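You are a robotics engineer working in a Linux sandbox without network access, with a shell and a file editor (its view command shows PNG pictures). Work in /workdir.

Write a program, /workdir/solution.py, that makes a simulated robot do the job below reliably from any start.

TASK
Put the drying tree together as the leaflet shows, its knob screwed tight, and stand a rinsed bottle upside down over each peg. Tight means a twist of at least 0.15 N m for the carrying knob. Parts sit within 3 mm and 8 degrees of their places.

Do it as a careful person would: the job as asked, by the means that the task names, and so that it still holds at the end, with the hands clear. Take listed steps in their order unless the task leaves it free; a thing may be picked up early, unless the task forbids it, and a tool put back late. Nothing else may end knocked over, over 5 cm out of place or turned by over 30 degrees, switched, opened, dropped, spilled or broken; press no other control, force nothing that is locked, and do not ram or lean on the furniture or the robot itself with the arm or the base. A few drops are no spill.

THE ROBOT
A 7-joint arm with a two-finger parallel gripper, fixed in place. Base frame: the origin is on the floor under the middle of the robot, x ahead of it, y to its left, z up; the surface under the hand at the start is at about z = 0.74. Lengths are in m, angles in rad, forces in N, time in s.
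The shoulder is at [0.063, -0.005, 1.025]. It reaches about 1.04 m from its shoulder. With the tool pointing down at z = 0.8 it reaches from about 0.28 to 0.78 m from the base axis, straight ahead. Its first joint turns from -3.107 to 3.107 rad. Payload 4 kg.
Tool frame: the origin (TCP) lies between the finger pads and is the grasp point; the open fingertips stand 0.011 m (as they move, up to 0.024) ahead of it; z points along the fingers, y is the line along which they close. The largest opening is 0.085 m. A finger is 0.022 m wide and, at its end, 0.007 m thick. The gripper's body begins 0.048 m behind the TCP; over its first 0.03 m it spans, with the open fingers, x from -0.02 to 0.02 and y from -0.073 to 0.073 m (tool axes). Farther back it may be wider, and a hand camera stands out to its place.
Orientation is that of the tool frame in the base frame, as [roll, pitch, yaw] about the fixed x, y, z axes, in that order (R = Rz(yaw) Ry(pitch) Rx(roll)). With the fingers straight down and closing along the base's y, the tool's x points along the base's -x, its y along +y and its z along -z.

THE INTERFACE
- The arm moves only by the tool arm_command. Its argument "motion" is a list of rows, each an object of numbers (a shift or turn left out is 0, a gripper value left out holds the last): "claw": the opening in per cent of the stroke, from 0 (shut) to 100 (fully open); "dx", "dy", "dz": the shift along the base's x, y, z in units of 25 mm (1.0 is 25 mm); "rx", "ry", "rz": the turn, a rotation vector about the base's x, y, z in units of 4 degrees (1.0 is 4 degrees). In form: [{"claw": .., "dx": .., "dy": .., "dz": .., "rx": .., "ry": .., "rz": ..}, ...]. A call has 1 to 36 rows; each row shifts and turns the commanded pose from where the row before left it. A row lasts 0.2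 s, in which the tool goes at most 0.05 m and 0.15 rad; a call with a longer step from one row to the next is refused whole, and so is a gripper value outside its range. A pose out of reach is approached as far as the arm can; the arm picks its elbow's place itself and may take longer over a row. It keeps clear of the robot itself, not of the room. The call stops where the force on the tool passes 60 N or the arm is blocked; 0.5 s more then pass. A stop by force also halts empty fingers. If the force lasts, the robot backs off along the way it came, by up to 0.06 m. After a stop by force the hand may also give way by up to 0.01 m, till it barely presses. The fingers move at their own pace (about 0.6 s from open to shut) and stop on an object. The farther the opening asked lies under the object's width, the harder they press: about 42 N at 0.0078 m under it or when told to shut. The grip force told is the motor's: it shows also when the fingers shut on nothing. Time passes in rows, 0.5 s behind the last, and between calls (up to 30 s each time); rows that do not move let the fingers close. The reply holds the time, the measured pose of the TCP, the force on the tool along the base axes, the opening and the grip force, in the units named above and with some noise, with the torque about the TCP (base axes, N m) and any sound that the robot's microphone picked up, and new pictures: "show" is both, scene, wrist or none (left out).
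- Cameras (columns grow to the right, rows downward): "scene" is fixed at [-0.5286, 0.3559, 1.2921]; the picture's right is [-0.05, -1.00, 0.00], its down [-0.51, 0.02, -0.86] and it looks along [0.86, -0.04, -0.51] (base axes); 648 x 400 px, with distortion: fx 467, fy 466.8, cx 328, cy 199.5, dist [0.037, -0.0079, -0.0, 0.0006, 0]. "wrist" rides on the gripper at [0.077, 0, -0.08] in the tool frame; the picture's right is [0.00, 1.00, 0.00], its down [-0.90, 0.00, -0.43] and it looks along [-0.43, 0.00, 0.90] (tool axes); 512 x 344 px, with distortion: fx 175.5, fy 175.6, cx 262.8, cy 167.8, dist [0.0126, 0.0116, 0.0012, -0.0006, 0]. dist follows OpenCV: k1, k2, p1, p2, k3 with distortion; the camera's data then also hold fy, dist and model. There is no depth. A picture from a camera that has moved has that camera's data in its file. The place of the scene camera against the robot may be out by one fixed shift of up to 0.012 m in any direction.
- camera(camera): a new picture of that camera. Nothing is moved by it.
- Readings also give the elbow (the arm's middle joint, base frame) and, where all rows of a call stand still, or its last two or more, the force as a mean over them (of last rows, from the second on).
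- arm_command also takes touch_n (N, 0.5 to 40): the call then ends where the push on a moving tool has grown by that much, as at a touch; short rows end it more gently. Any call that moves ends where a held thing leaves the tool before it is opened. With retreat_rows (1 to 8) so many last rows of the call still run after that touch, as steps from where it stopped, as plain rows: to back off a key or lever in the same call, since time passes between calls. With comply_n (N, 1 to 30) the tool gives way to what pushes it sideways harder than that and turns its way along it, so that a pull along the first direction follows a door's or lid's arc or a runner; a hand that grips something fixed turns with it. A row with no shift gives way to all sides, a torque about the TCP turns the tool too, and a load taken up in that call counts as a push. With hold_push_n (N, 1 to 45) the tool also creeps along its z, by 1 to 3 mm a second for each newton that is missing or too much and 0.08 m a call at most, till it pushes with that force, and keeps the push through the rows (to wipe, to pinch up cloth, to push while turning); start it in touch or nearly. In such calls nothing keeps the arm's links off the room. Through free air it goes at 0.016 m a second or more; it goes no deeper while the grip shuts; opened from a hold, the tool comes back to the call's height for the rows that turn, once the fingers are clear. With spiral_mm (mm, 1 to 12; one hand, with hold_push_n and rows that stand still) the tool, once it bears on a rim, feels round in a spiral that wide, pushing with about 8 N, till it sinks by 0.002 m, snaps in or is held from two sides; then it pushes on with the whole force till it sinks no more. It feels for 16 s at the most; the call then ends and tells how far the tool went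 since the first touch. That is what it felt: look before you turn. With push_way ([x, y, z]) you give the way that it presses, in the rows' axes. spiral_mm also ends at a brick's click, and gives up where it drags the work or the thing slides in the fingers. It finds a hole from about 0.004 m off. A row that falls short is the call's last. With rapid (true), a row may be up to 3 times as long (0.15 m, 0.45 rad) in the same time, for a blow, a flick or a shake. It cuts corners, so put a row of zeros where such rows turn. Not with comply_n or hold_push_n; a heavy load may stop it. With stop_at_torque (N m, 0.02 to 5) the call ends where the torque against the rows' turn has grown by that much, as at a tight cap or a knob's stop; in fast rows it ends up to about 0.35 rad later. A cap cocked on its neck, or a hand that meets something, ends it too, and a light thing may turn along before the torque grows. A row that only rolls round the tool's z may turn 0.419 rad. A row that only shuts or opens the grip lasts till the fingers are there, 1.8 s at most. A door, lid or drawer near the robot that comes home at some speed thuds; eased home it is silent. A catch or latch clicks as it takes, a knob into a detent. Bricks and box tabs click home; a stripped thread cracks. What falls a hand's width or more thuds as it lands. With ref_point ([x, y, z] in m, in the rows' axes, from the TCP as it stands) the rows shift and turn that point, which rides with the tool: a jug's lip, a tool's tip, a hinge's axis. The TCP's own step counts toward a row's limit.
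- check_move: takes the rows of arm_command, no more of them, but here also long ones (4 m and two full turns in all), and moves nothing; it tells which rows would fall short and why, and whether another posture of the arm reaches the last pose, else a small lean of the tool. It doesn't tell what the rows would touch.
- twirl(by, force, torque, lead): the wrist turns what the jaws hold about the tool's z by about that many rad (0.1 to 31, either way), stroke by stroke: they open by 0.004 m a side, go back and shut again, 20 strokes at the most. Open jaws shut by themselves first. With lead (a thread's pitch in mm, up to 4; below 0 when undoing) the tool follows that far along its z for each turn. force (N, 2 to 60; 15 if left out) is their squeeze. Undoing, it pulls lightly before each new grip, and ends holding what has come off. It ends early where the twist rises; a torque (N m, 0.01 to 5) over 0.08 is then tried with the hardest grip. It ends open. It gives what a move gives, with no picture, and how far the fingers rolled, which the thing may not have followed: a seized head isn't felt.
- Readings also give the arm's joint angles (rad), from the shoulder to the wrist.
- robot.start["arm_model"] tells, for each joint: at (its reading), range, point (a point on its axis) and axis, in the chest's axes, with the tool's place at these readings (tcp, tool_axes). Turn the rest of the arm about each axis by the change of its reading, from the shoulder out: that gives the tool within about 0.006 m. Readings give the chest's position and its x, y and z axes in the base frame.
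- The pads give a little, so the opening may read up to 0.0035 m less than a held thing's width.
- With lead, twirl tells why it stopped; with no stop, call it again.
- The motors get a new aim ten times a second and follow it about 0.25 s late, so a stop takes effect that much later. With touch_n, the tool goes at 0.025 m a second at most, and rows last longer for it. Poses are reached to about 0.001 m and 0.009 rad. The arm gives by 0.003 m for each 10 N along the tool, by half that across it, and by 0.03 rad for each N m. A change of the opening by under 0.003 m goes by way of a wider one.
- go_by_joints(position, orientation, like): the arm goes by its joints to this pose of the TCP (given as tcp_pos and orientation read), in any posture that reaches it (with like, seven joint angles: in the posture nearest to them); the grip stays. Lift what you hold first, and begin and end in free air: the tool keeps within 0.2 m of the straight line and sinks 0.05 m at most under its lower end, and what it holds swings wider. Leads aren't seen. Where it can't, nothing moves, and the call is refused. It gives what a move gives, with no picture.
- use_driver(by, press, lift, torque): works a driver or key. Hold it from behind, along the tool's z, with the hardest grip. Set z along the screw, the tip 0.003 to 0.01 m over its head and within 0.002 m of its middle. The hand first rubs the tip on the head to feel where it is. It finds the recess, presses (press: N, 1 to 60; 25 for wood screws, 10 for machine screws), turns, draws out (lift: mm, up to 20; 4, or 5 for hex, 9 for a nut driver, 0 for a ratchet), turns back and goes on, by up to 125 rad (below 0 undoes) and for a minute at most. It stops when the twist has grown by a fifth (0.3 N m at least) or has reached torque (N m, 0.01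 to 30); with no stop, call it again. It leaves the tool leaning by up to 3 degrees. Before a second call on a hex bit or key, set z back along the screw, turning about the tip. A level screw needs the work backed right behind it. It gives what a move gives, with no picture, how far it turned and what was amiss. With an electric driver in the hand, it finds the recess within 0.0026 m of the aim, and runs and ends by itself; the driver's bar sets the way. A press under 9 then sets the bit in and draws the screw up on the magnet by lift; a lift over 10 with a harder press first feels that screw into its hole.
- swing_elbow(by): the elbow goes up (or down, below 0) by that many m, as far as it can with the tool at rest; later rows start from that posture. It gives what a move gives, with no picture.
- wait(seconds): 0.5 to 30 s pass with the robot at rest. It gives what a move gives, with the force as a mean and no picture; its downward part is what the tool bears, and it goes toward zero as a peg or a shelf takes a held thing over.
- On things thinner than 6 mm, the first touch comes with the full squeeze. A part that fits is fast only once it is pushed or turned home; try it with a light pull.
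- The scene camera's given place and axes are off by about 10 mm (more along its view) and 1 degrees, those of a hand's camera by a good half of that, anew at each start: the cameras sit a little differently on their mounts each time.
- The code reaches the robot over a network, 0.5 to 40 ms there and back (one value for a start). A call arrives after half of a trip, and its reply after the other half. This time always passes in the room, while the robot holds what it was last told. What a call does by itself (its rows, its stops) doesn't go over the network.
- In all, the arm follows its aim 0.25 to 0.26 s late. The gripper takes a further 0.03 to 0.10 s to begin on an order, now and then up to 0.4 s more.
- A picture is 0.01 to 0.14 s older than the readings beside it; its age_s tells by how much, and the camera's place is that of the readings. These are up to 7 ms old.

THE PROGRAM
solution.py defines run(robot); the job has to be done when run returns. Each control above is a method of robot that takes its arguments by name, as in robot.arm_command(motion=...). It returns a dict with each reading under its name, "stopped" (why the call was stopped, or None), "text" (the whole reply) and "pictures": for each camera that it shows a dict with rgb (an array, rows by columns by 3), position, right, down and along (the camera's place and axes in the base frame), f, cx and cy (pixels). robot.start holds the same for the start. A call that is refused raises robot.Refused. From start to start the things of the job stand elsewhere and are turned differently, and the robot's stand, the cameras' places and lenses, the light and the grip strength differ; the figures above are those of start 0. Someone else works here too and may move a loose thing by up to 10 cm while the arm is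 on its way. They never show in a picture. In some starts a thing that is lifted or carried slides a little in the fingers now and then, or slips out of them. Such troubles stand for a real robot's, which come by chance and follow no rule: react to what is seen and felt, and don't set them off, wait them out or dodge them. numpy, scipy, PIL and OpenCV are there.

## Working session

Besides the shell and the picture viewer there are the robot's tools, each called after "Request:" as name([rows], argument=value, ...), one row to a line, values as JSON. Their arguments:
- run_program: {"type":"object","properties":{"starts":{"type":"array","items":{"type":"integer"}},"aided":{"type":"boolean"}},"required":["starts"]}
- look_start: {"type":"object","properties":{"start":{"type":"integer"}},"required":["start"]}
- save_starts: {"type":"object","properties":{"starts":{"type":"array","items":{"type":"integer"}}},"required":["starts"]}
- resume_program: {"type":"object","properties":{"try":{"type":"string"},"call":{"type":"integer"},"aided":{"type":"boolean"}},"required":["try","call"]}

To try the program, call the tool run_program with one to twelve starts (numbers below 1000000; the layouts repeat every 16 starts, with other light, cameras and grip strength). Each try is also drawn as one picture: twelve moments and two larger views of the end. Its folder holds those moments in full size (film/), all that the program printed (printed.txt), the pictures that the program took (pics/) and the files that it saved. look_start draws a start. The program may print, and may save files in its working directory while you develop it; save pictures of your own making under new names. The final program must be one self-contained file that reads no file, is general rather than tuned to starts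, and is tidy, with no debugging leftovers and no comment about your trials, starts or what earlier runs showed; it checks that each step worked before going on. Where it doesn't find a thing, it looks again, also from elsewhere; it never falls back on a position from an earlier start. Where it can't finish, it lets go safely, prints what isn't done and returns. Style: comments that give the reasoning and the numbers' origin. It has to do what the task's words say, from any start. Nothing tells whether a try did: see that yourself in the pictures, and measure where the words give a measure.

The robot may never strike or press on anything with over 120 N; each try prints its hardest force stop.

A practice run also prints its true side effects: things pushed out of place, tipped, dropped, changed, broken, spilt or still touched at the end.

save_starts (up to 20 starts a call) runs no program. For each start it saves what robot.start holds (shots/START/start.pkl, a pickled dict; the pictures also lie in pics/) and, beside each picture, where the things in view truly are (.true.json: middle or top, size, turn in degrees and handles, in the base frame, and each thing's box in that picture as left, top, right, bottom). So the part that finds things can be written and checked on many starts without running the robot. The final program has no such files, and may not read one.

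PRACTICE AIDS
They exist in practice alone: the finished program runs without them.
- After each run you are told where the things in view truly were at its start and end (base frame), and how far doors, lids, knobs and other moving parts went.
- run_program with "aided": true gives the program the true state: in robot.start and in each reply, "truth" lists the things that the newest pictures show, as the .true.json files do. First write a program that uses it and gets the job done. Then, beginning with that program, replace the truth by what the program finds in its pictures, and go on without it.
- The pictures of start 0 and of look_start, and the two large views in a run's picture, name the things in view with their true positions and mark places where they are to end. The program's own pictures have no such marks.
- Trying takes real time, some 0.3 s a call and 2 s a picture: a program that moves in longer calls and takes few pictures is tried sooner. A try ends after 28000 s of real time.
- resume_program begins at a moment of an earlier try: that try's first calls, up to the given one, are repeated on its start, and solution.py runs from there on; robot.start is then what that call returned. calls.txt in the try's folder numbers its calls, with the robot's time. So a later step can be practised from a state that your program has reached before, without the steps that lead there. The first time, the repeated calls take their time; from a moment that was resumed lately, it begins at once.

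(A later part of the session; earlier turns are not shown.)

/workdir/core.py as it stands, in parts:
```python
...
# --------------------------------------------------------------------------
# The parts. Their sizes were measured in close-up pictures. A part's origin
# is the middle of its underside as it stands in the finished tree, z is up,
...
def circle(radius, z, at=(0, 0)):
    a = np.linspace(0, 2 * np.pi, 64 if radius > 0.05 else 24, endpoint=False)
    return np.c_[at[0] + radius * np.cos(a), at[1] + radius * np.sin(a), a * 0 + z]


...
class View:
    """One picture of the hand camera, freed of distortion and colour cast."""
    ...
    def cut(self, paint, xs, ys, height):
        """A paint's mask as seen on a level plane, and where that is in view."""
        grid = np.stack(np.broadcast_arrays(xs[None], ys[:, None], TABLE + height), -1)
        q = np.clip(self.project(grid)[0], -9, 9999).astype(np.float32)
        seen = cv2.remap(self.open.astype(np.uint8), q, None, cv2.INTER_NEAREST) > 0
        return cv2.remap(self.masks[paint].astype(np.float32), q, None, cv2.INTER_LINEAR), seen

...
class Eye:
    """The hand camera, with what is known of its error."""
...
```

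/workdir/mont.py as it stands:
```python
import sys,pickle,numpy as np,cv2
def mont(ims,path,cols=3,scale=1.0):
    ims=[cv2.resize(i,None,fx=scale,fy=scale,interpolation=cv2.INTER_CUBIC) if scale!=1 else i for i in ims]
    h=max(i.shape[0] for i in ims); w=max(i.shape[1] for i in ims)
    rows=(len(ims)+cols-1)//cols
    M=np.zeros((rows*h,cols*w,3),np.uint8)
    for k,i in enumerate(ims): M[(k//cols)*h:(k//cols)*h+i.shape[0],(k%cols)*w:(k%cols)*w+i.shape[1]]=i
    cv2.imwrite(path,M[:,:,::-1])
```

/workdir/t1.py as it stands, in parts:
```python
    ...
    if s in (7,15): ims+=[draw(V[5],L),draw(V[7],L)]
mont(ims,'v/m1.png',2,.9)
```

Request:
run_program(starts=[0,2,5,7,9,12,13,15], aided=true)

```text
start 0: the program ran to its end; ended at 69 s after 24 calls; force stops 0; side effects: none; picture: runs/008_start0/film.png
truly, at the start (base frame, m): drip dish middle [0.311, 0.361, 0.821], turned -45.0 degrees; large peg star middle [0.203, 0.646, 0.771], turned -65.0 degrees; spacer sleeve middle [0.593, 0.169, 0.775], turned 123.0 degrees; small peg star middle [0.437, 0.526, 0.771], turned -61.0 degrees; rinsed bottle middle [-0.031, 0.601, 0.764], turned -46.0 degrees; rinsed bottle middle [0.011, 0.558, 0.764], turned -46.0 degrees; rinsed bottle middle [0.052, 0.515, 0.764], turned -46.0 degrees; rinsed bottle middle [0.094, 0.472, 0.764], turned -46.0 degrees; rinsed bottle middle [0.408, 0.157, 0.764], turned -36.0 degrees; rinsed bottle middle [0.457, 0.122, 0.764], turned -36.0 degrees; rinsed bottle middle [0.505, 0.086, 0.764], turned -36.0 degrees; rinsed bottle middle [0.553, 0.05, 0.764], turned -36.0 degrees; carrying knob middle [0.527, 0.267, 0.774], turned -148.0 degrees; drying tree leaflet middle [0.669, 0.308, 0.873], turned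 -45.0 degrees; bottle tray middle [0.481, 0.104, 0.747], turned -36.0 degrees
truly, at the end (base frame, m): drip dish middle [0.311, 0.361, 0.821], turned -45.0 degrees; large peg star middle [0.203, 0.646, 0.771], turned -65.0 degrees; spacer sleeve middle [0.593, 0.169, 0.775], turned 123.0 degrees; small peg star middle [0.437, 0.526, 0.771], turned -61.0 degrees; rinsed bottle middle [-0.031, 0.601, 0.764], turned -46.0 degrees; rinsed bottle middle [0.011, 0.558, 0.764], turned -46.0 degrees; rinsed bottle middle [0.052, 0.515, 0.764], turned -46.0 degrees; rinsed bottle middle [0.094, 0.472, 0.764], turned -46.0 degrees; rinsed bottle middle [0.408, 0.157, 0.764], turned -36.0 degrees; rinsed bottle middle [0.457, 0.122, 0.764], turned -36.0 degrees; rinsed bottle middle [0.505, 0.086, 0.764], turned -36.0 degrees; rinsed bottle middle [0.553, 0.05, 0.764], turned -36.0 degrees; carrying knob middle [0.527, 0.267, 0.774], turned -148.0 degrees; bottle tray middle [0.031, 0.537, 0.747], turned -46.0 degrees; tap spigot middle [-0.138, 0.788, 0.774], turned -45.0 degrees; strainer cup middle [-0.184, 0.742, 0.771], turned -45.0 degrees

start 2: the program ran to its end; ended at 70 s after 24 calls; force stops 0; side effects: none; picture: runs/008_start2/film.png
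truly, at the start (base frame, m): drip dish middle [0.402, 0.081, 0.821], turned 174.0 degrees; large peg star middle [0.577, 0.461, 0.771], turned 156.0 degrees; spacer sleeve middle [0.581, 0.059, 0.775], turned -7.0 degrees; small peg star middle [0.619, 0.241, 0.771], turned 162.0 degrees; rinsed bottle middle [0.371, 0.469, 0.764], turned -87.0 degrees; rinsed bottle middle [0.375, 0.409, 0.764], turned -87.0 degrees; rinsed bottle middle [0.377, 0.349, 0.764], turned -87.0 degrees; rinsed bottle middle [0.38, 0.289, 0.764], turned -87.0 degrees; rinsed bottle middle [0.376, -0.157, 0.764], turned -72.0 degrees; rinsed bottle middle [0.394, -0.214, 0.764], turned -72.0 degrees; rinsed bottle middle [0.413, -0.271, 0.764], turned -72.0 degrees; rinsed bottle middle [0.431, -0.328, 0.764], turned -72.0 degrees; carrying knob middle [0.678, 0.12, 0.774], turned 165.0 degrees; drying tree leaflet middle [0.641, -0.205, 0.873], turned -90.0 degrees; bottle tray middle [0.404, -0.243, 0.747], turned -72.0 degrees
truly, at the end (base frame, m): drip dish middle [0.402, 0.081, 0.821], turned 174.0 degrees; large peg star middle [0.577, 0.461, 0.771], turned 156.0 degrees; spacer sleeve middle [0.581, 0.059, 0.775], turned -7.0 degrees; small peg star middle [0.619, 0.241, 0.771], turned 162.0 degrees; rinsed bottle middle [0.371, 0.469, 0.764], turned -87.0 degrees; rinsed bottle middle [0.375, 0.409, 0.764], turned -87.0 degrees; rinsed bottle middle [0.377, 0.349, 0.764], turned -87.0 degrees; rinsed bottle middle [0.38, 0.289, 0.764], turned -87.0 degrees; rinsed bottle middle [0.376, -0.157, 0.764], turned -72.0 degrees; rinsed bottle middle [0.394, -0.214, 0.764], turned -72.0 degrees; rinsed bottle middle [0.413, -0.271, 0.764], turned -72.0 degrees; rinsed bottle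 middle [0.431, -0.328, 0.764], turned -72.0 degrees; carrying knob middle [0.678, 0.12, 0.774], turned 165.0 degrees; bottle tray middle [0.376, 0.379, 0.747], turned -87.0 degrees; tap spigot middle [0.41, 0.705, 0.774], turned -90.0 degrees; strainer cup middle [0.345, 0.705, 0.771], turned -90.0 degrees

start 5: the program ran to its end; ended at 71 s after 24 calls; force stops 0; side effects: none; picture: runs/008_start5/film.png
truly, at the start (base frame, m): drip dish middle [0.416, -0.015, 0.821], turned -92.0 degrees; large peg star middle [0.586, 0.366, 0.771], turned -93.0 degrees; spacer sleeve middle [0.605, -0.012, 0.775], turned -25.0 degrees; small peg star middle [0.652, 0.191, 0.771], turned 86.0 degrees; rinsed bottle middle [0.385, 0.401, 0.764], turned -100.0 degrees; rinsed bottle middle [0.375, 0.341, 0.764], turned -100.0 degrees; rinsed bottle middle [0.365, 0.282, 0.764], turned -100.0 degrees; rinsed bottle middle [0.355, 0.223, 0.764], turned -100.0 degrees; rinsed bottle middle [0.386, -0.19, 0.764], turned -88.0 degrees; rinsed bottle middle [0.389, -0.25, 0.764], turned -88.0 degrees; rinsed bottle middle [0.391, -0.31, 0.764], turned -88.0 degrees; rinsed bottle middle [0.393, -0.37, 0.764], turned -88.0 degrees; carrying knob middle [0.505, -0.25, 0.774], turned -80.0 degrees; bottle tray middle [0.37, 0.312, 0.747], turned -100.0 degrees; strainer cup middle [0.345, 0.605, 0.771], turned -90.0 degrees; tap spigot middle [0.41, 0.605, 0.774], turned -90.0 degrees
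truly, at the end (base frame, m): drip dish middle [0.416, -0.015, 0.821], turned -92.0 degrees; large peg star middle [0.586, 0.366, 0.771], turned -93.0 degrees; spacer sleeve middle [0.605, -0.012, 0.775], turned -25.0 degrees; small peg star middle [0.652, 0.191, 0.771], turned 86.0 degrees; rinsed bottle middle [0.385, 0.401, 0.764], turned -100.0 degrees; rinsed bottle middle [0.375, 0.341, 0.764], turned -100.0 degrees; rinsed bottle middle [0.365, 0.282, 0.764], turned -100.0 degrees; rinsed bottle middle [0.355, 0.223, 0.764], turned -100.0 degrees; rinsed bottle middle [0.386, -0.19, 0.764], turned -88.0 degrees; rinsed bottle middle [0.389, -0.25, 0.764], turned -88.0 degrees; rinsed bottle middle [0.391, -0.31, 0.764], turned -88.0 degrees; rinsed bottle middle [0.393, -0.37, 0.764], turned -88.0 degrees; carrying knob middle [0.505, -0.25, 0.774], turned -80.0 degrees; bottle tray middle [0.37, 0.312, 0.747], turned -100.0 degrees; tap spigot middle [0.41, 0.605, 0.774], turned -90.0 degrees; strainer cup middle [0.345, 0.605, 0.771], turned -90.0 degrees

start 7: the program crashed; ended at 1 s after 2 calls; force stops 0; side effects: none; picture: runs/008_start7/film.png
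truly, at the start (base frame, m): drip dish middle [0.453, 0.361, 0.821], turned -45.0 degrees; large peg star middle [0.283, 0.715, 0.771], turned -144.0 degrees; spacer sleeve middle [0.726, -0.032, 0.775], turned -101.0 degrees; small peg star middle [0.477, 0.59, 0.771], turned 22.0 degrees; rinsed bottle middle [0.109, 0.611, 0.764], turned -46.0 degrees; rinsed bottle middle [0.151, 0.568, 0.764], turned -46.0 degrees; rinsed bottle middle [0.192, 0.524, 0.764], turned -46.0 degrees; rinsed bottle middle [0.234, 0.481, 0.764], turned -46.0 degrees; rinsed bottle middle [0.522, 0.187, 0.764], turned -47.0 degrees; rinsed bottle middle [0.563, 0.143, 0.764], turned -47.0 degrees; rinsed bottle middle [0.603, 0.099, 0.764], turned -47.0 degrees; rinsed bottle middle [0.644, 0.055, 0.764], turned -47.0 degrees; carrying knob middle [0.7, 0.189, 0.774], turned -1.0 degrees; bottle tray middle [0.172, 0.546, 0.747], turned -46.0 degrees; strainer cup middle [-0.042, 0.742, 0.771], turned -45.0 degrees; tap spigot middle [0.004, 0.788, 0.774], turned -45.0 degrees
truly, at the end (base frame, m): drip dish middle [0.453, 0.361, 0.821], turned -45.0 degrees; large peg star middle [0.283, 0.715, 0.771], turned -144.0 degrees; spacer sleeve middle [0.726, -0.032, 0.775], turned -101.0 degrees; small peg star middle [0.477, 0.59, 0.771], turned 22.0 degrees; rinsed bottle middle [0.109, 0.611, 0.764], turned -46.0 degrees; rinsed bottle middle [0.151, 0.568, 0.764], turned -46.0 degrees; rinsed bottle middle [0.192, 0.524, 0.764], turned -46.0 degrees; rinsed bottle middle [0.234, 0.481, 0.764], turned -46.0 degrees; rinsed bottle middle [0.522, 0.187, 0.764], turned -47.0 degrees; rinsed bottle middle [0.563, 0.143, 0.764], turned -47.0 degrees; rinsed bottle middle [0.603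, 0.099, 0.764], turned -47.0 degrees; rinsed bottle middle [0.644, 0.055, 0.764], turned -47.0 degrees; carrying knob middle [0.7, 0.189, 0.774], turned -1.0 degrees; bottle tray middle [0.172, 0.546, 0.747], turned -46.0 degrees
Traceback (most recent call last):
  File "solution.py", line 723, in run
    go(hand_pose(P,az+d*DEG,t*DEG)); look()
    ~~^^^^^^^^^^^^^^^^^^^^^^^^^^^^^
  File "solution.py", line 714, in go
    arm.by_joints(T,q)
    ~~~~~~~~~~~~~^^^^^
  File "solution.py", line 695, in by_joints
    reply = self.call("go_by_joints", position=T[:3, 3].tolist(),
  File "solution.py", line 677, in call
    raise Trouble(f"{name} was refused: {refusal}") from None
<run_path>.Trouble: go_by_joints was refused: it found no way there; nothing moved

start 9: the program ran to its end; ended at 71 s after 24 calls; force stops 0; side effects: none; picture: runs/008_start9/film.png
truly, at the start (base frame, m): drip dish middle [0.372, 0.28, 0.821], turned -44.0 degrees; large peg star middle [0.274, 0.641, 0.771], turned -147.0 degrees; spacer sleeve middle [0.53, 0.438, 0.775], turned -129.0 degrees; small peg star middle [0.447, 0.516, 0.771], turned -122.0 degrees; rinsed bottle middle [0.074, 0.543, 0.764], turned -44.0 degrees; rinsed bottle middle [0.117, 0.501, 0.764], turned -44.0 degrees; rinsed bottle middle [0.16, 0.46, 0.764], turned -44.0 degrees; rinsed bottle middle [0.203, 0.418, 0.764], turned -44.0 degrees; rinsed bottle middle [0.486, 0.092, 0.764], turned -38.0 degrees; rinsed bottle middle [0.533, 0.054, 0.764], turned -38.0 degrees; rinsed bottle middle [0.58, 0.017, 0.764], turned -38.0 degrees; rinsed bottle middle [0.627, -0.02, 0.764], turned -38.0 degrees; carrying knob middle [0.541, 0.217, 0.774], turned -52.0 degrees; bottle tray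 middle [0.557, 0.036, 0.747], turned -38.0 degrees; drying tree leaflet middle [0.739, 0.237, 0.873], turned -45.0 degrees
truly, at the end (base frame, m): drip dish middle [0.372, 0.28, 0.821], turned -44.0 degrees; large peg star middle [0.274, 0.641, 0.771], turned -147.0 degrees; spacer sleeve middle [0.53, 0.438, 0.775], turned -129.0 degrees; small peg star middle [0.447, 0.516, 0.771], turned -122.0 degrees; rinsed bottle middle [0.074, 0.543, 0.764], turned -44.0 degrees; rinsed bottle middle [0.117, 0.501, 0.764], turned -44.0 degrees; rinsed bottle middle [0.16, 0.46, 0.764], turned -44.0 degrees; rinsed bottle middle [0.203, 0.418, 0.764], turned -44.0 degrees; rinsed bottle middle [0.486, 0.092, 0.764], turned -38.0 degrees; rinsed bottle middle [0.533, 0.054, 0.764], turned -38.0 degrees; rinsed bottle middle [0.58, 0.017, 0.764], turned -38.0 degrees; rinsed bottle middle [0.627, -0.02, 0.764], turned -38.0 degrees; carrying knob middle [0.541, 0.217, 0.774], turned -52.0 degrees; bottle tray middle [0.139, 0.481, 0.747], turned -44.0 degrees; tap spigot middle [-0.067, 0.718, 0.774], turned -45.0 degrees; strainer cup middle [-0.113, 0.672, 0.771], turned -45.0 degrees

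start 12: the program crashed; ended at 13 s after 4 calls; force stops 0; side effects: none; picture: runs/008_start12/film.png
truly, at the start (base frame, m): drip dish middle [0.382, 0.29, 0.821], turned -45.0 degrees; large peg star middle [0.257, 0.674, 0.771], turned -51.0 degrees; spacer sleeve middle [0.594, 0.15, 0.775], turned 141.0 degrees; small peg star middle [0.406, 0.576, 0.771], turned 126.0 degrees; rinsed bottle middle [0.097, 0.526, 0.764], turned -54.0 degrees; rinsed bottle middle [0.132, 0.478, 0.764], turned -54.0 degrees; rinsed bottle middle [0.168, 0.429, 0.764], turned -54.0 degrees; rinsed bottle middle [0.203, 0.381, 0.764], turned -54.0 degrees; rinsed bottle middle [0.476, 0.114, 0.764], turned -49.0 degrees; rinsed bottle middle [0.515, 0.069, 0.764], turned -49.0 degrees; rinsed bottle middle [0.555, 0.024, 0.764], turned -49.0 degrees; rinsed bottle middle [0.594, -0.022, 0.764], turned -49.0 degrees; carrying knob middle [0.356, 0.11, 0.774], turned 151.0 degrees; bottle tray middle [0.15, 0.454, 0.747], turned -54.0 degrees
truly, at the end (base frame, m): drip dish middle [0.382, 0.29, 0.821], turned -45.0 degrees; large peg star middle [0.257, 0.674, 0.771], turned -51.0 degrees; spacer sleeve middle [0.594, 0.15, 0.775], turned 141.0 degrees; small peg star middle [0.406, 0.576, 0.771], turned 126.0 degrees; rinsed bottle middle [0.097, 0.526, 0.764], turned -54.0 degrees; rinsed bottle middle [0.132, 0.478, 0.764], turned -54.0 degrees; rinsed bottle middle [0.168, 0.429, 0.764], turned -54.0 degrees; rinsed bottle middle [0.203, 0.381, 0.764], turned -54.0 degrees; rinsed bottle middle [0.476, 0.114, 0.764], turned -49.0 degrees; rinsed bottle middle [0.515, 0.069, 0.764], turned -49.0 degrees; rinsed bottle middle [0.555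, 0.024, 0.764], turned -49.0 degrees; rinsed bottle middle [0.594, -0.022, 0.764], turned -49.0 degrees; carrying knob middle [0.356, 0.11, 0.774], turned 151.0 degrees; bottle tray middle [0.15, 0.454, 0.747], turned -54.0 degrees
Traceback (most recent call last):
  File "solution.py", line 723, in run
    go(hand_pose(P,az+d*DEG,t*DEG)); look()
    ~~^^^^^^^^^^^^^^^^^^^^^^^^^^^^^
  File "solution.py", line 714, in go
    arm.by_joints(T,q)
    ~~~~~~~~~~~~~^^^^^
  File "solution.py", line 695, in by_joints
    reply = self.call("go_by_joints", position=T[:3, 3].tolist(),
  File "solution.py", line 677, in call
    raise Trouble(f"{name} was refused: {refusal}") from None
<run_path>.Trouble: go_by_joints was refused: it found no way there; nothing moved

start 13: the program ran to its end; ended at 72 s after 24 calls; force stops 0; side effects: none; picture: runs/008_start13/film.png
truly, at the start (base frame, m): drip dish middle [0.398, -0.033, 0.821], turned -90.0 degrees; large peg star middle [0.583, 0.294, 0.771], turned -46.0 degrees; spacer sleeve middle [0.504, -0.185, 0.775], turned -172.0 degrees; small peg star middle [0.611, 0.038, 0.771], turned 13.0 degrees; rinsed bottle middle [0.347, 0.383, 0.764], turned -90.0 degrees; rinsed bottle middle [0.348, 0.323, 0.764], turned -90.0 degrees; rinsed bottle middle [0.348, 0.263, 0.764], turned -90.0 degrees; rinsed bottle middle [0.349, 0.203, 0.764], turned -90.0 degrees; rinsed bottle middle [0.368, -0.21, 0.764], turned -90.0 degrees; rinsed bottle middle [0.368, -0.27, 0.764], turned -90.0 degrees; rinsed bottle middle [0.368, -0.33, 0.764], turned -90.0 degrees; rinsed bottle middle [0.368, -0.39, 0.764], turned -90.0 degrees; carrying knob middle [0.488, -0.36, 0.774], turned 62.0 degrees; bottle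 tray middle [0.348, 0.293, 0.747], turned -90.0 degrees
truly, at the end (base frame, m): drip dish middle [0.398, -0.033, 0.821], turned -90.0 degrees; large peg star middle [0.583, 0.294, 0.771], turned -46.0 degrees; spacer sleeve middle [0.504, -0.185, 0.775], turned -172.0 degrees; small peg star middle [0.611, 0.038, 0.771], turned 13.0 degrees; rinsed bottle middle [0.347, 0.383, 0.764], turned -90.0 degrees; rinsed bottle middle [0.348, 0.323, 0.764], turned -90.0 degrees; rinsed bottle middle [0.348, 0.263, 0.764], turned -90.0 degrees; rinsed bottle middle [0.349, 0.203, 0.764], turned -90.0 degrees; rinsed bottle middle [0.368, -0.21, 0.764], turned -90.0 degrees; rinsed bottle middle [0.368, -0.27, 0.764], turned -90.0 degrees; rinsed bottle middle [0.368, -0.33, 0.764], turned -90.0 degrees; rinsed bottle middle [0.368, -0.39, 0.764], turned -90.0 degrees; carrying knob middle [0.488, -0.36, 0.774], turned 62.0 degrees; bottle tray middle [0.348, 0.293, 0.747], turned -90.0 degrees; tap spigot middle [0.41, 0.605, 0.774], turned -90.0 degrees; strainer cup middle [0.345, 0.605, 0.771], turned -90.0 degrees

start 15: the program ran to its end; ended at 62 s after 24 calls; force stops 0; side effects: none; picture: runs/008_start15/film.png
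truly, at the start (base frame, m): drip dish middle [0.403, -0.131, 0.821], turned -86.0 degrees; large peg star middle [0.624, 0.261, 0.771], turned -76.0 degrees; spacer sleeve middle [0.488, -0.352, 0.775], turned 72.0 degrees; small peg star middle [0.625, 0.065, 0.771], turned -180.0 degrees; rinsed bottle middle [0.422, 0.249, 0.764], turned -88.0 degrees; rinsed bottle middle [0.424, 0.189, 0.764], turned -88.0 degrees; rinsed bottle middle [0.426, 0.129, 0.764], turned -88.0 degrees; rinsed bottle middle [0.428, 0.069, 0.764], turned -88.0 degrees; rinsed bottle middle [0.368, -0.31, 0.764], turned -90.0 degrees; rinsed bottle middle [0.368, -0.37, 0.764], turned -90.0 degrees; rinsed bottle middle [0.368, -0.43, 0.764], turned -90.0 degrees; rinsed bottle middle [0.368, -0.49, 0.764], turned -90.0 degrees; carrying knob middle [0.323, -0.593, 0.774], turned 170.0 degrees; bottle tray middle [0.368, -0.4, 0.747], turned -90.0 degrees; drying tree leaflet middle [0.641, -0.405, 0.873], turned -90.0 degrees
truly, at the end (base frame, m): drip dish middle [0.403, -0.131, 0.821], turned -86.0 degrees; large peg star middle [0.624, 0.261, 0.771], turned -76.0 degrees; spacer sleeve middle [0.488, -0.352, 0.775], turned 72.0 degrees; small peg star middle [0.625, 0.065, 0.771], turned -180.0 degrees; rinsed bottle middle [0.422, 0.249, 0.764], turned -88.0 degrees; rinsed bottle middle [0.424, 0.189, 0.764], turned -88.0 degrees; rinsed bottle middle [0.426, 0.129, 0.764], turned -88.0 degrees; rinsed bottle middle [0.428, 0.069, 0.764], turned -88.0 degrees; rinsed bottle middle [0.368, -0.31, 0.764], turned -90.0 degrees; rinsed bottle middle [0.368, -0.37, 0.764], turned -90.0 degrees; rinsed bottle middle [0.368, -0.43, 0.764], turned -90.0 degrees; rinsed bottle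 middle [0.368, -0.49, 0.764], turned -90.0 degrees; bottle tray middle [0.425, 0.159, 0.747], turned -88.0 degrees; tap spigot middle [0.41, 0.505, 0.774], turned -90.0 degrees; strainer cup middle [0.345, 0.505, 0.771], turned -90.0 degrees; vent cap middle [0.473, 0.505, 0.758], turned -90.0 degrees
```

```bash
cd /workdir && for s in 2 12 15; do cat runs/008_start$s/log.txt | cut -c1-200 | head -7; echo; done; cat runs/008_start2/calls.txt | cut -c1-150 | head -12
```

```text
dq 4.00 t 12.2 [-0.024  0.173  0.     1.27   0.     1.699 -1.575] [ 0.054 -0.004  0.068  0.004 -0.014 -0.004  0.011] [-0.146  0.064 -0.1    1.894 -3.65  -1.81 ] [0.056]
dq 0.96 t 3.5 [ 0.056  0.062  0.     1.413  0.1    1.523 -0.606] [-0.035  0.001 -0.038 -0.001  0.001 -0.001 -0.003] [ 0.154  0.564 -0.2    1.091 -1.22   0.273] [0.]
dq 1.20 t 4.2 [-0.103  0.061  0.     1.414 -0.098  1.522  0.595] [-0.014  0.    -0.016 -0.    -0.     0.    -0.   ] [-0.346  0.064  0.     1.127  1.214  0.075] [0.]
dq 0.97 t 3.5 [-0.024  0.173  0.     1.27   0.     1.699  1.566] [-0.016 -0.    -0.023  0.001  0.005 -0.004 -0.009] [-0.046  0.364 -0.4   -2.109 -3.53  -4.395] [0.056]
dq 1.56 t 5.2 [ 0.228  0.121  0.     1.75   0.     1.271 -0.002] [-0.006  0.003 -0.009 -0.003 -0.     0.003 -0.001] [-0.2    0.6    0.3   -1.075  2.83   2.167] [0.]
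dq 1.76 t 5.8 [ 0.228  0.232  0.     1.967 -0.     0.942 -1.765] [ 0.022  0.002  0.023 -0.004 -0.007  0.004  0.011] [ 0.2    0.5    0.2   -0.058  1.592  2.949] [0.]
dq 1.16 t 4.1 [ 0.228  0.232  0.     1.967 -0.     0.943 -0.595] [-0.003 -0.    -0.003  0.     0.    -0.002 -0.002] [ 0.3    0.3   -0.1    1.486 -0.572 -1.422] [0.]

dq 3.37 t 10.4 [ 1.321  0.163  0.     1.282  0.     1.696 -1.553] [ 0.028 -0.002  0.037  0.004 -0.007 -0.003  0.008] [ 0.065  0.143 -0.1    3.496 -0.827  0.714] [0.054]

dq 0.54 t 2.3 [-1.049  0.162  0.     1.282  0.     1.697 -1.553] [-0.03  -0.    -0.038  0.001  0.007 -0.002 -0.007] [ 0.031 -0.091 -0.2   -1.366 -0.819 -0.396] [0.054]
dq 0.98 t 3.6 [-0.971  0.05   0.     1.425  0.096  1.52  -0.582] [-0.101  0.004 -0.108 -0.003  0.005  0.002 -0.001] [ 0.131  0.409 -0.4    1.503  1.597  4.131] [0.]
dq 1.21 t 4.3 [-1.131  0.052  0.     1.423 -0.102  1.524  0.621] [-0.045  0.002 -0.052 -0.001  0.008  0.    -0.008] [-0.269  0.509 -0.2   -1.373  4.808 -2.409] [0.]
dq 0.98 t 3.5 [-1.049  0.162  0.     1.282  0.     1.697  1.588] [-0.016 -0.001 -0.021  0.003  0.003 -0.004 -0.003] [ 0.731  0.209 -0.4   -1.366 -0.82   1.011] [0.054]
dq 1.57 t 5.3 [-0.369  0.159  0.     1.705  0.     1.278  0.015] [-0.006 -0.002 -0.009  0.002  0.003  0.     0.001] [ 0.1    0.1    0.2   -1.495  0.549  2.367] [0.]
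dq 1.76 t 5.8 [-0.369  0.266  0.     1.92   0.     0.956 -1.748] [ 0.058 -0.001  0.072  0.002 -0.024  0.002  0.027] [ 0.     0.4   -0.2    2.536  0.326  1.151] [0.]
dq 1.14 t 4.1 [-0.369  0.266  0.     1.919  0.     0.956 -0.578] [ 0.002  0.001  0.    -0.003  0.003  0.006 -0.005] [-0.2    0.     0.3   -0.474  4.084 -1.217] [0.]

1 1.1 s arm_command
2 13.3 s go_by_joints
3 14.1 s arm_command
4 17.6 s go_by_joints
5 18.3 s arm_command
6 22.5 s go_by_joints
7 23.2 s arm_command
8 26.7 s go_by_joints
9 27.4 s arm_command
10 32.6 s go_by_joints
11 33.3 s arm_command
12 39.1 s go_by_joints
```

```bash
cd /workdir && cat > g.py <<'E'
from dv import *
ims=[]
for s in (4,5,7,10):
    st=pickle.load(open(f'shots/{s}/start.pkl','rb')); p=st['pictures']['scene']; im=p['rgb'].copy()
    R=np.array([p[k] for k in ('right','down','along')])
    for z in np.arange(.74,2,.1):
        l=R@(np.array([-.067,.162,z])-p['position'])
        if l[2]>.05:
            q=(l[:2]/l[2]*p['f']+(p['cx'],p['cy'])).astype(int); cv2.circle(im,tuple(map(int,q)),2,(255,0,0),-1); cv2.putText(im,'%.2f'%z,(int(q[0]+5),int(q[1])),0,.35,(255,255,0))
    ims.append(im)
mont(ims,'v/m1.png',2,1.2)
E
python3 g.py
```

```text
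(no output)
```

View /workdir/v/m1.png

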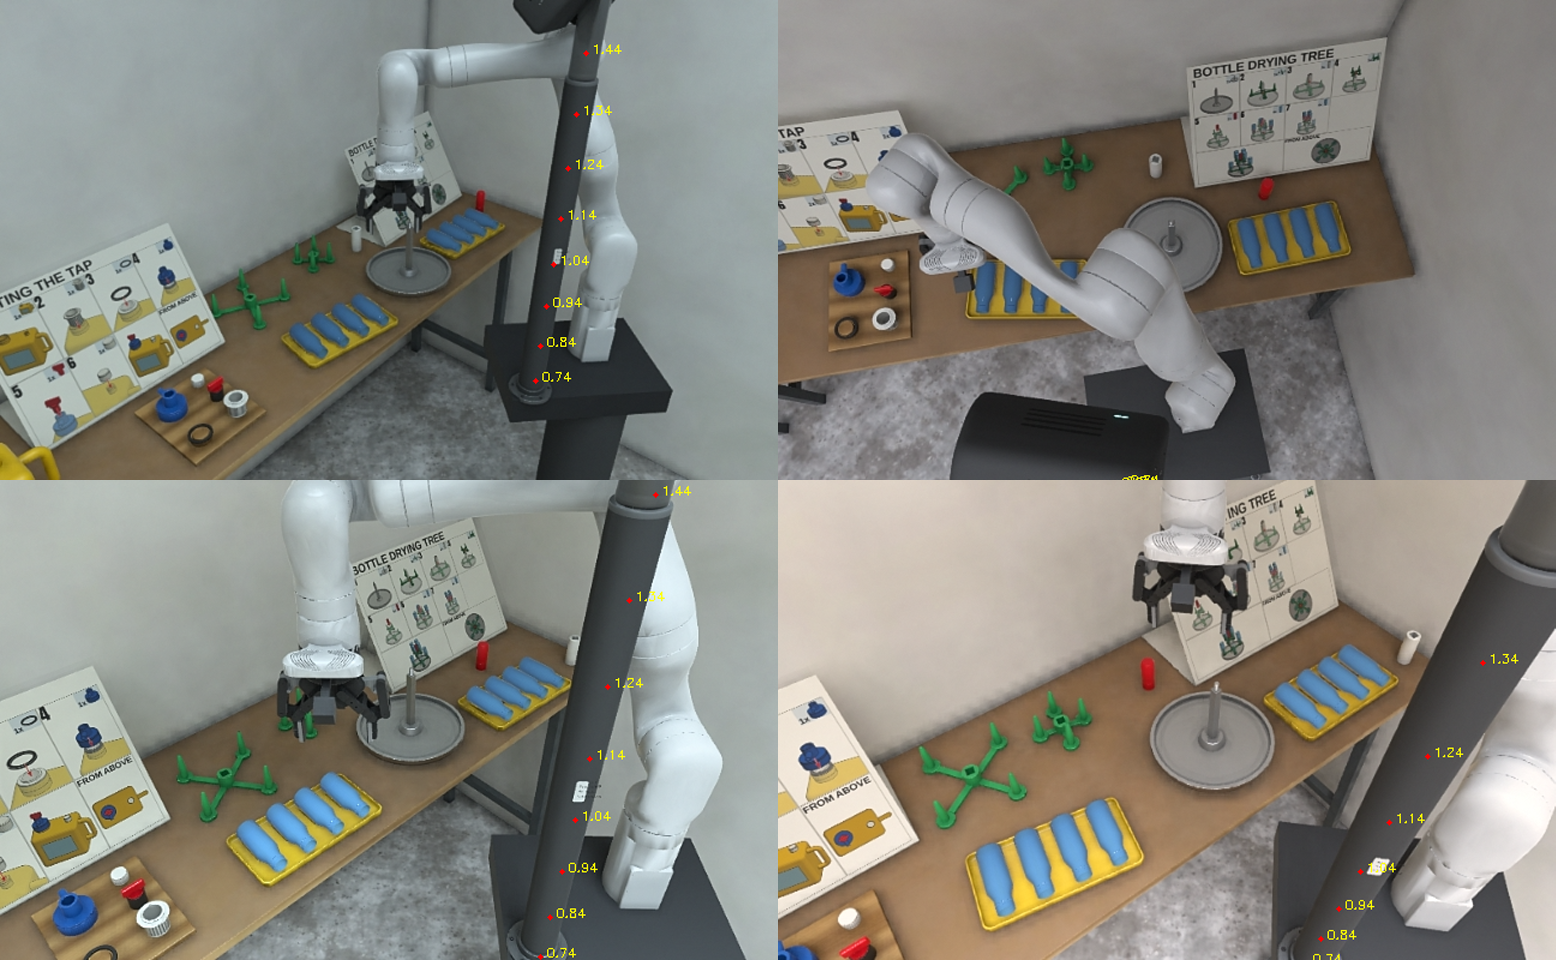

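```bash
cd /workdir && cat > g.py <<'E'
from dv import *
ims=[]
for s in (0,2,5,9,13,15):
    o=pickle.load(open(f'runs/008_start{s}/looks.pkl','rb'))
    eye=Eye(o[0]['pictures']['wrist']['rgb']); V=[View(x,eye) for x in o]
    for vs in (V[:5],V):
        xs=np.arange(-.5,1.2,.01); ys=np.arange(-.8,1.2,.01)
        W=sum(v.cut('wood',xs,ys,0)[0]*v.cut('wood',xs,ys,0)[1] for v in vs); P=sum(v.cut('white',xs,ys,0)[0]*v.cut('wood',xs,ys,0)[1] for v in vs); S=sum(v.cut('wood',xs,ys,0)[1]*1. for v in vs)
        im=np.dstack([np.clip(W/np.maximum(S,1)*3,0,1),P/np.maximum(S,1)*.7,np.clip(S/5,0,1)*.7])
        ims.append((im[::-1]*255).astype(np.uint8))
mont(ims,'v/m1.png',6,1.8)
E
python3 g.py
```

```text
(no output)
```

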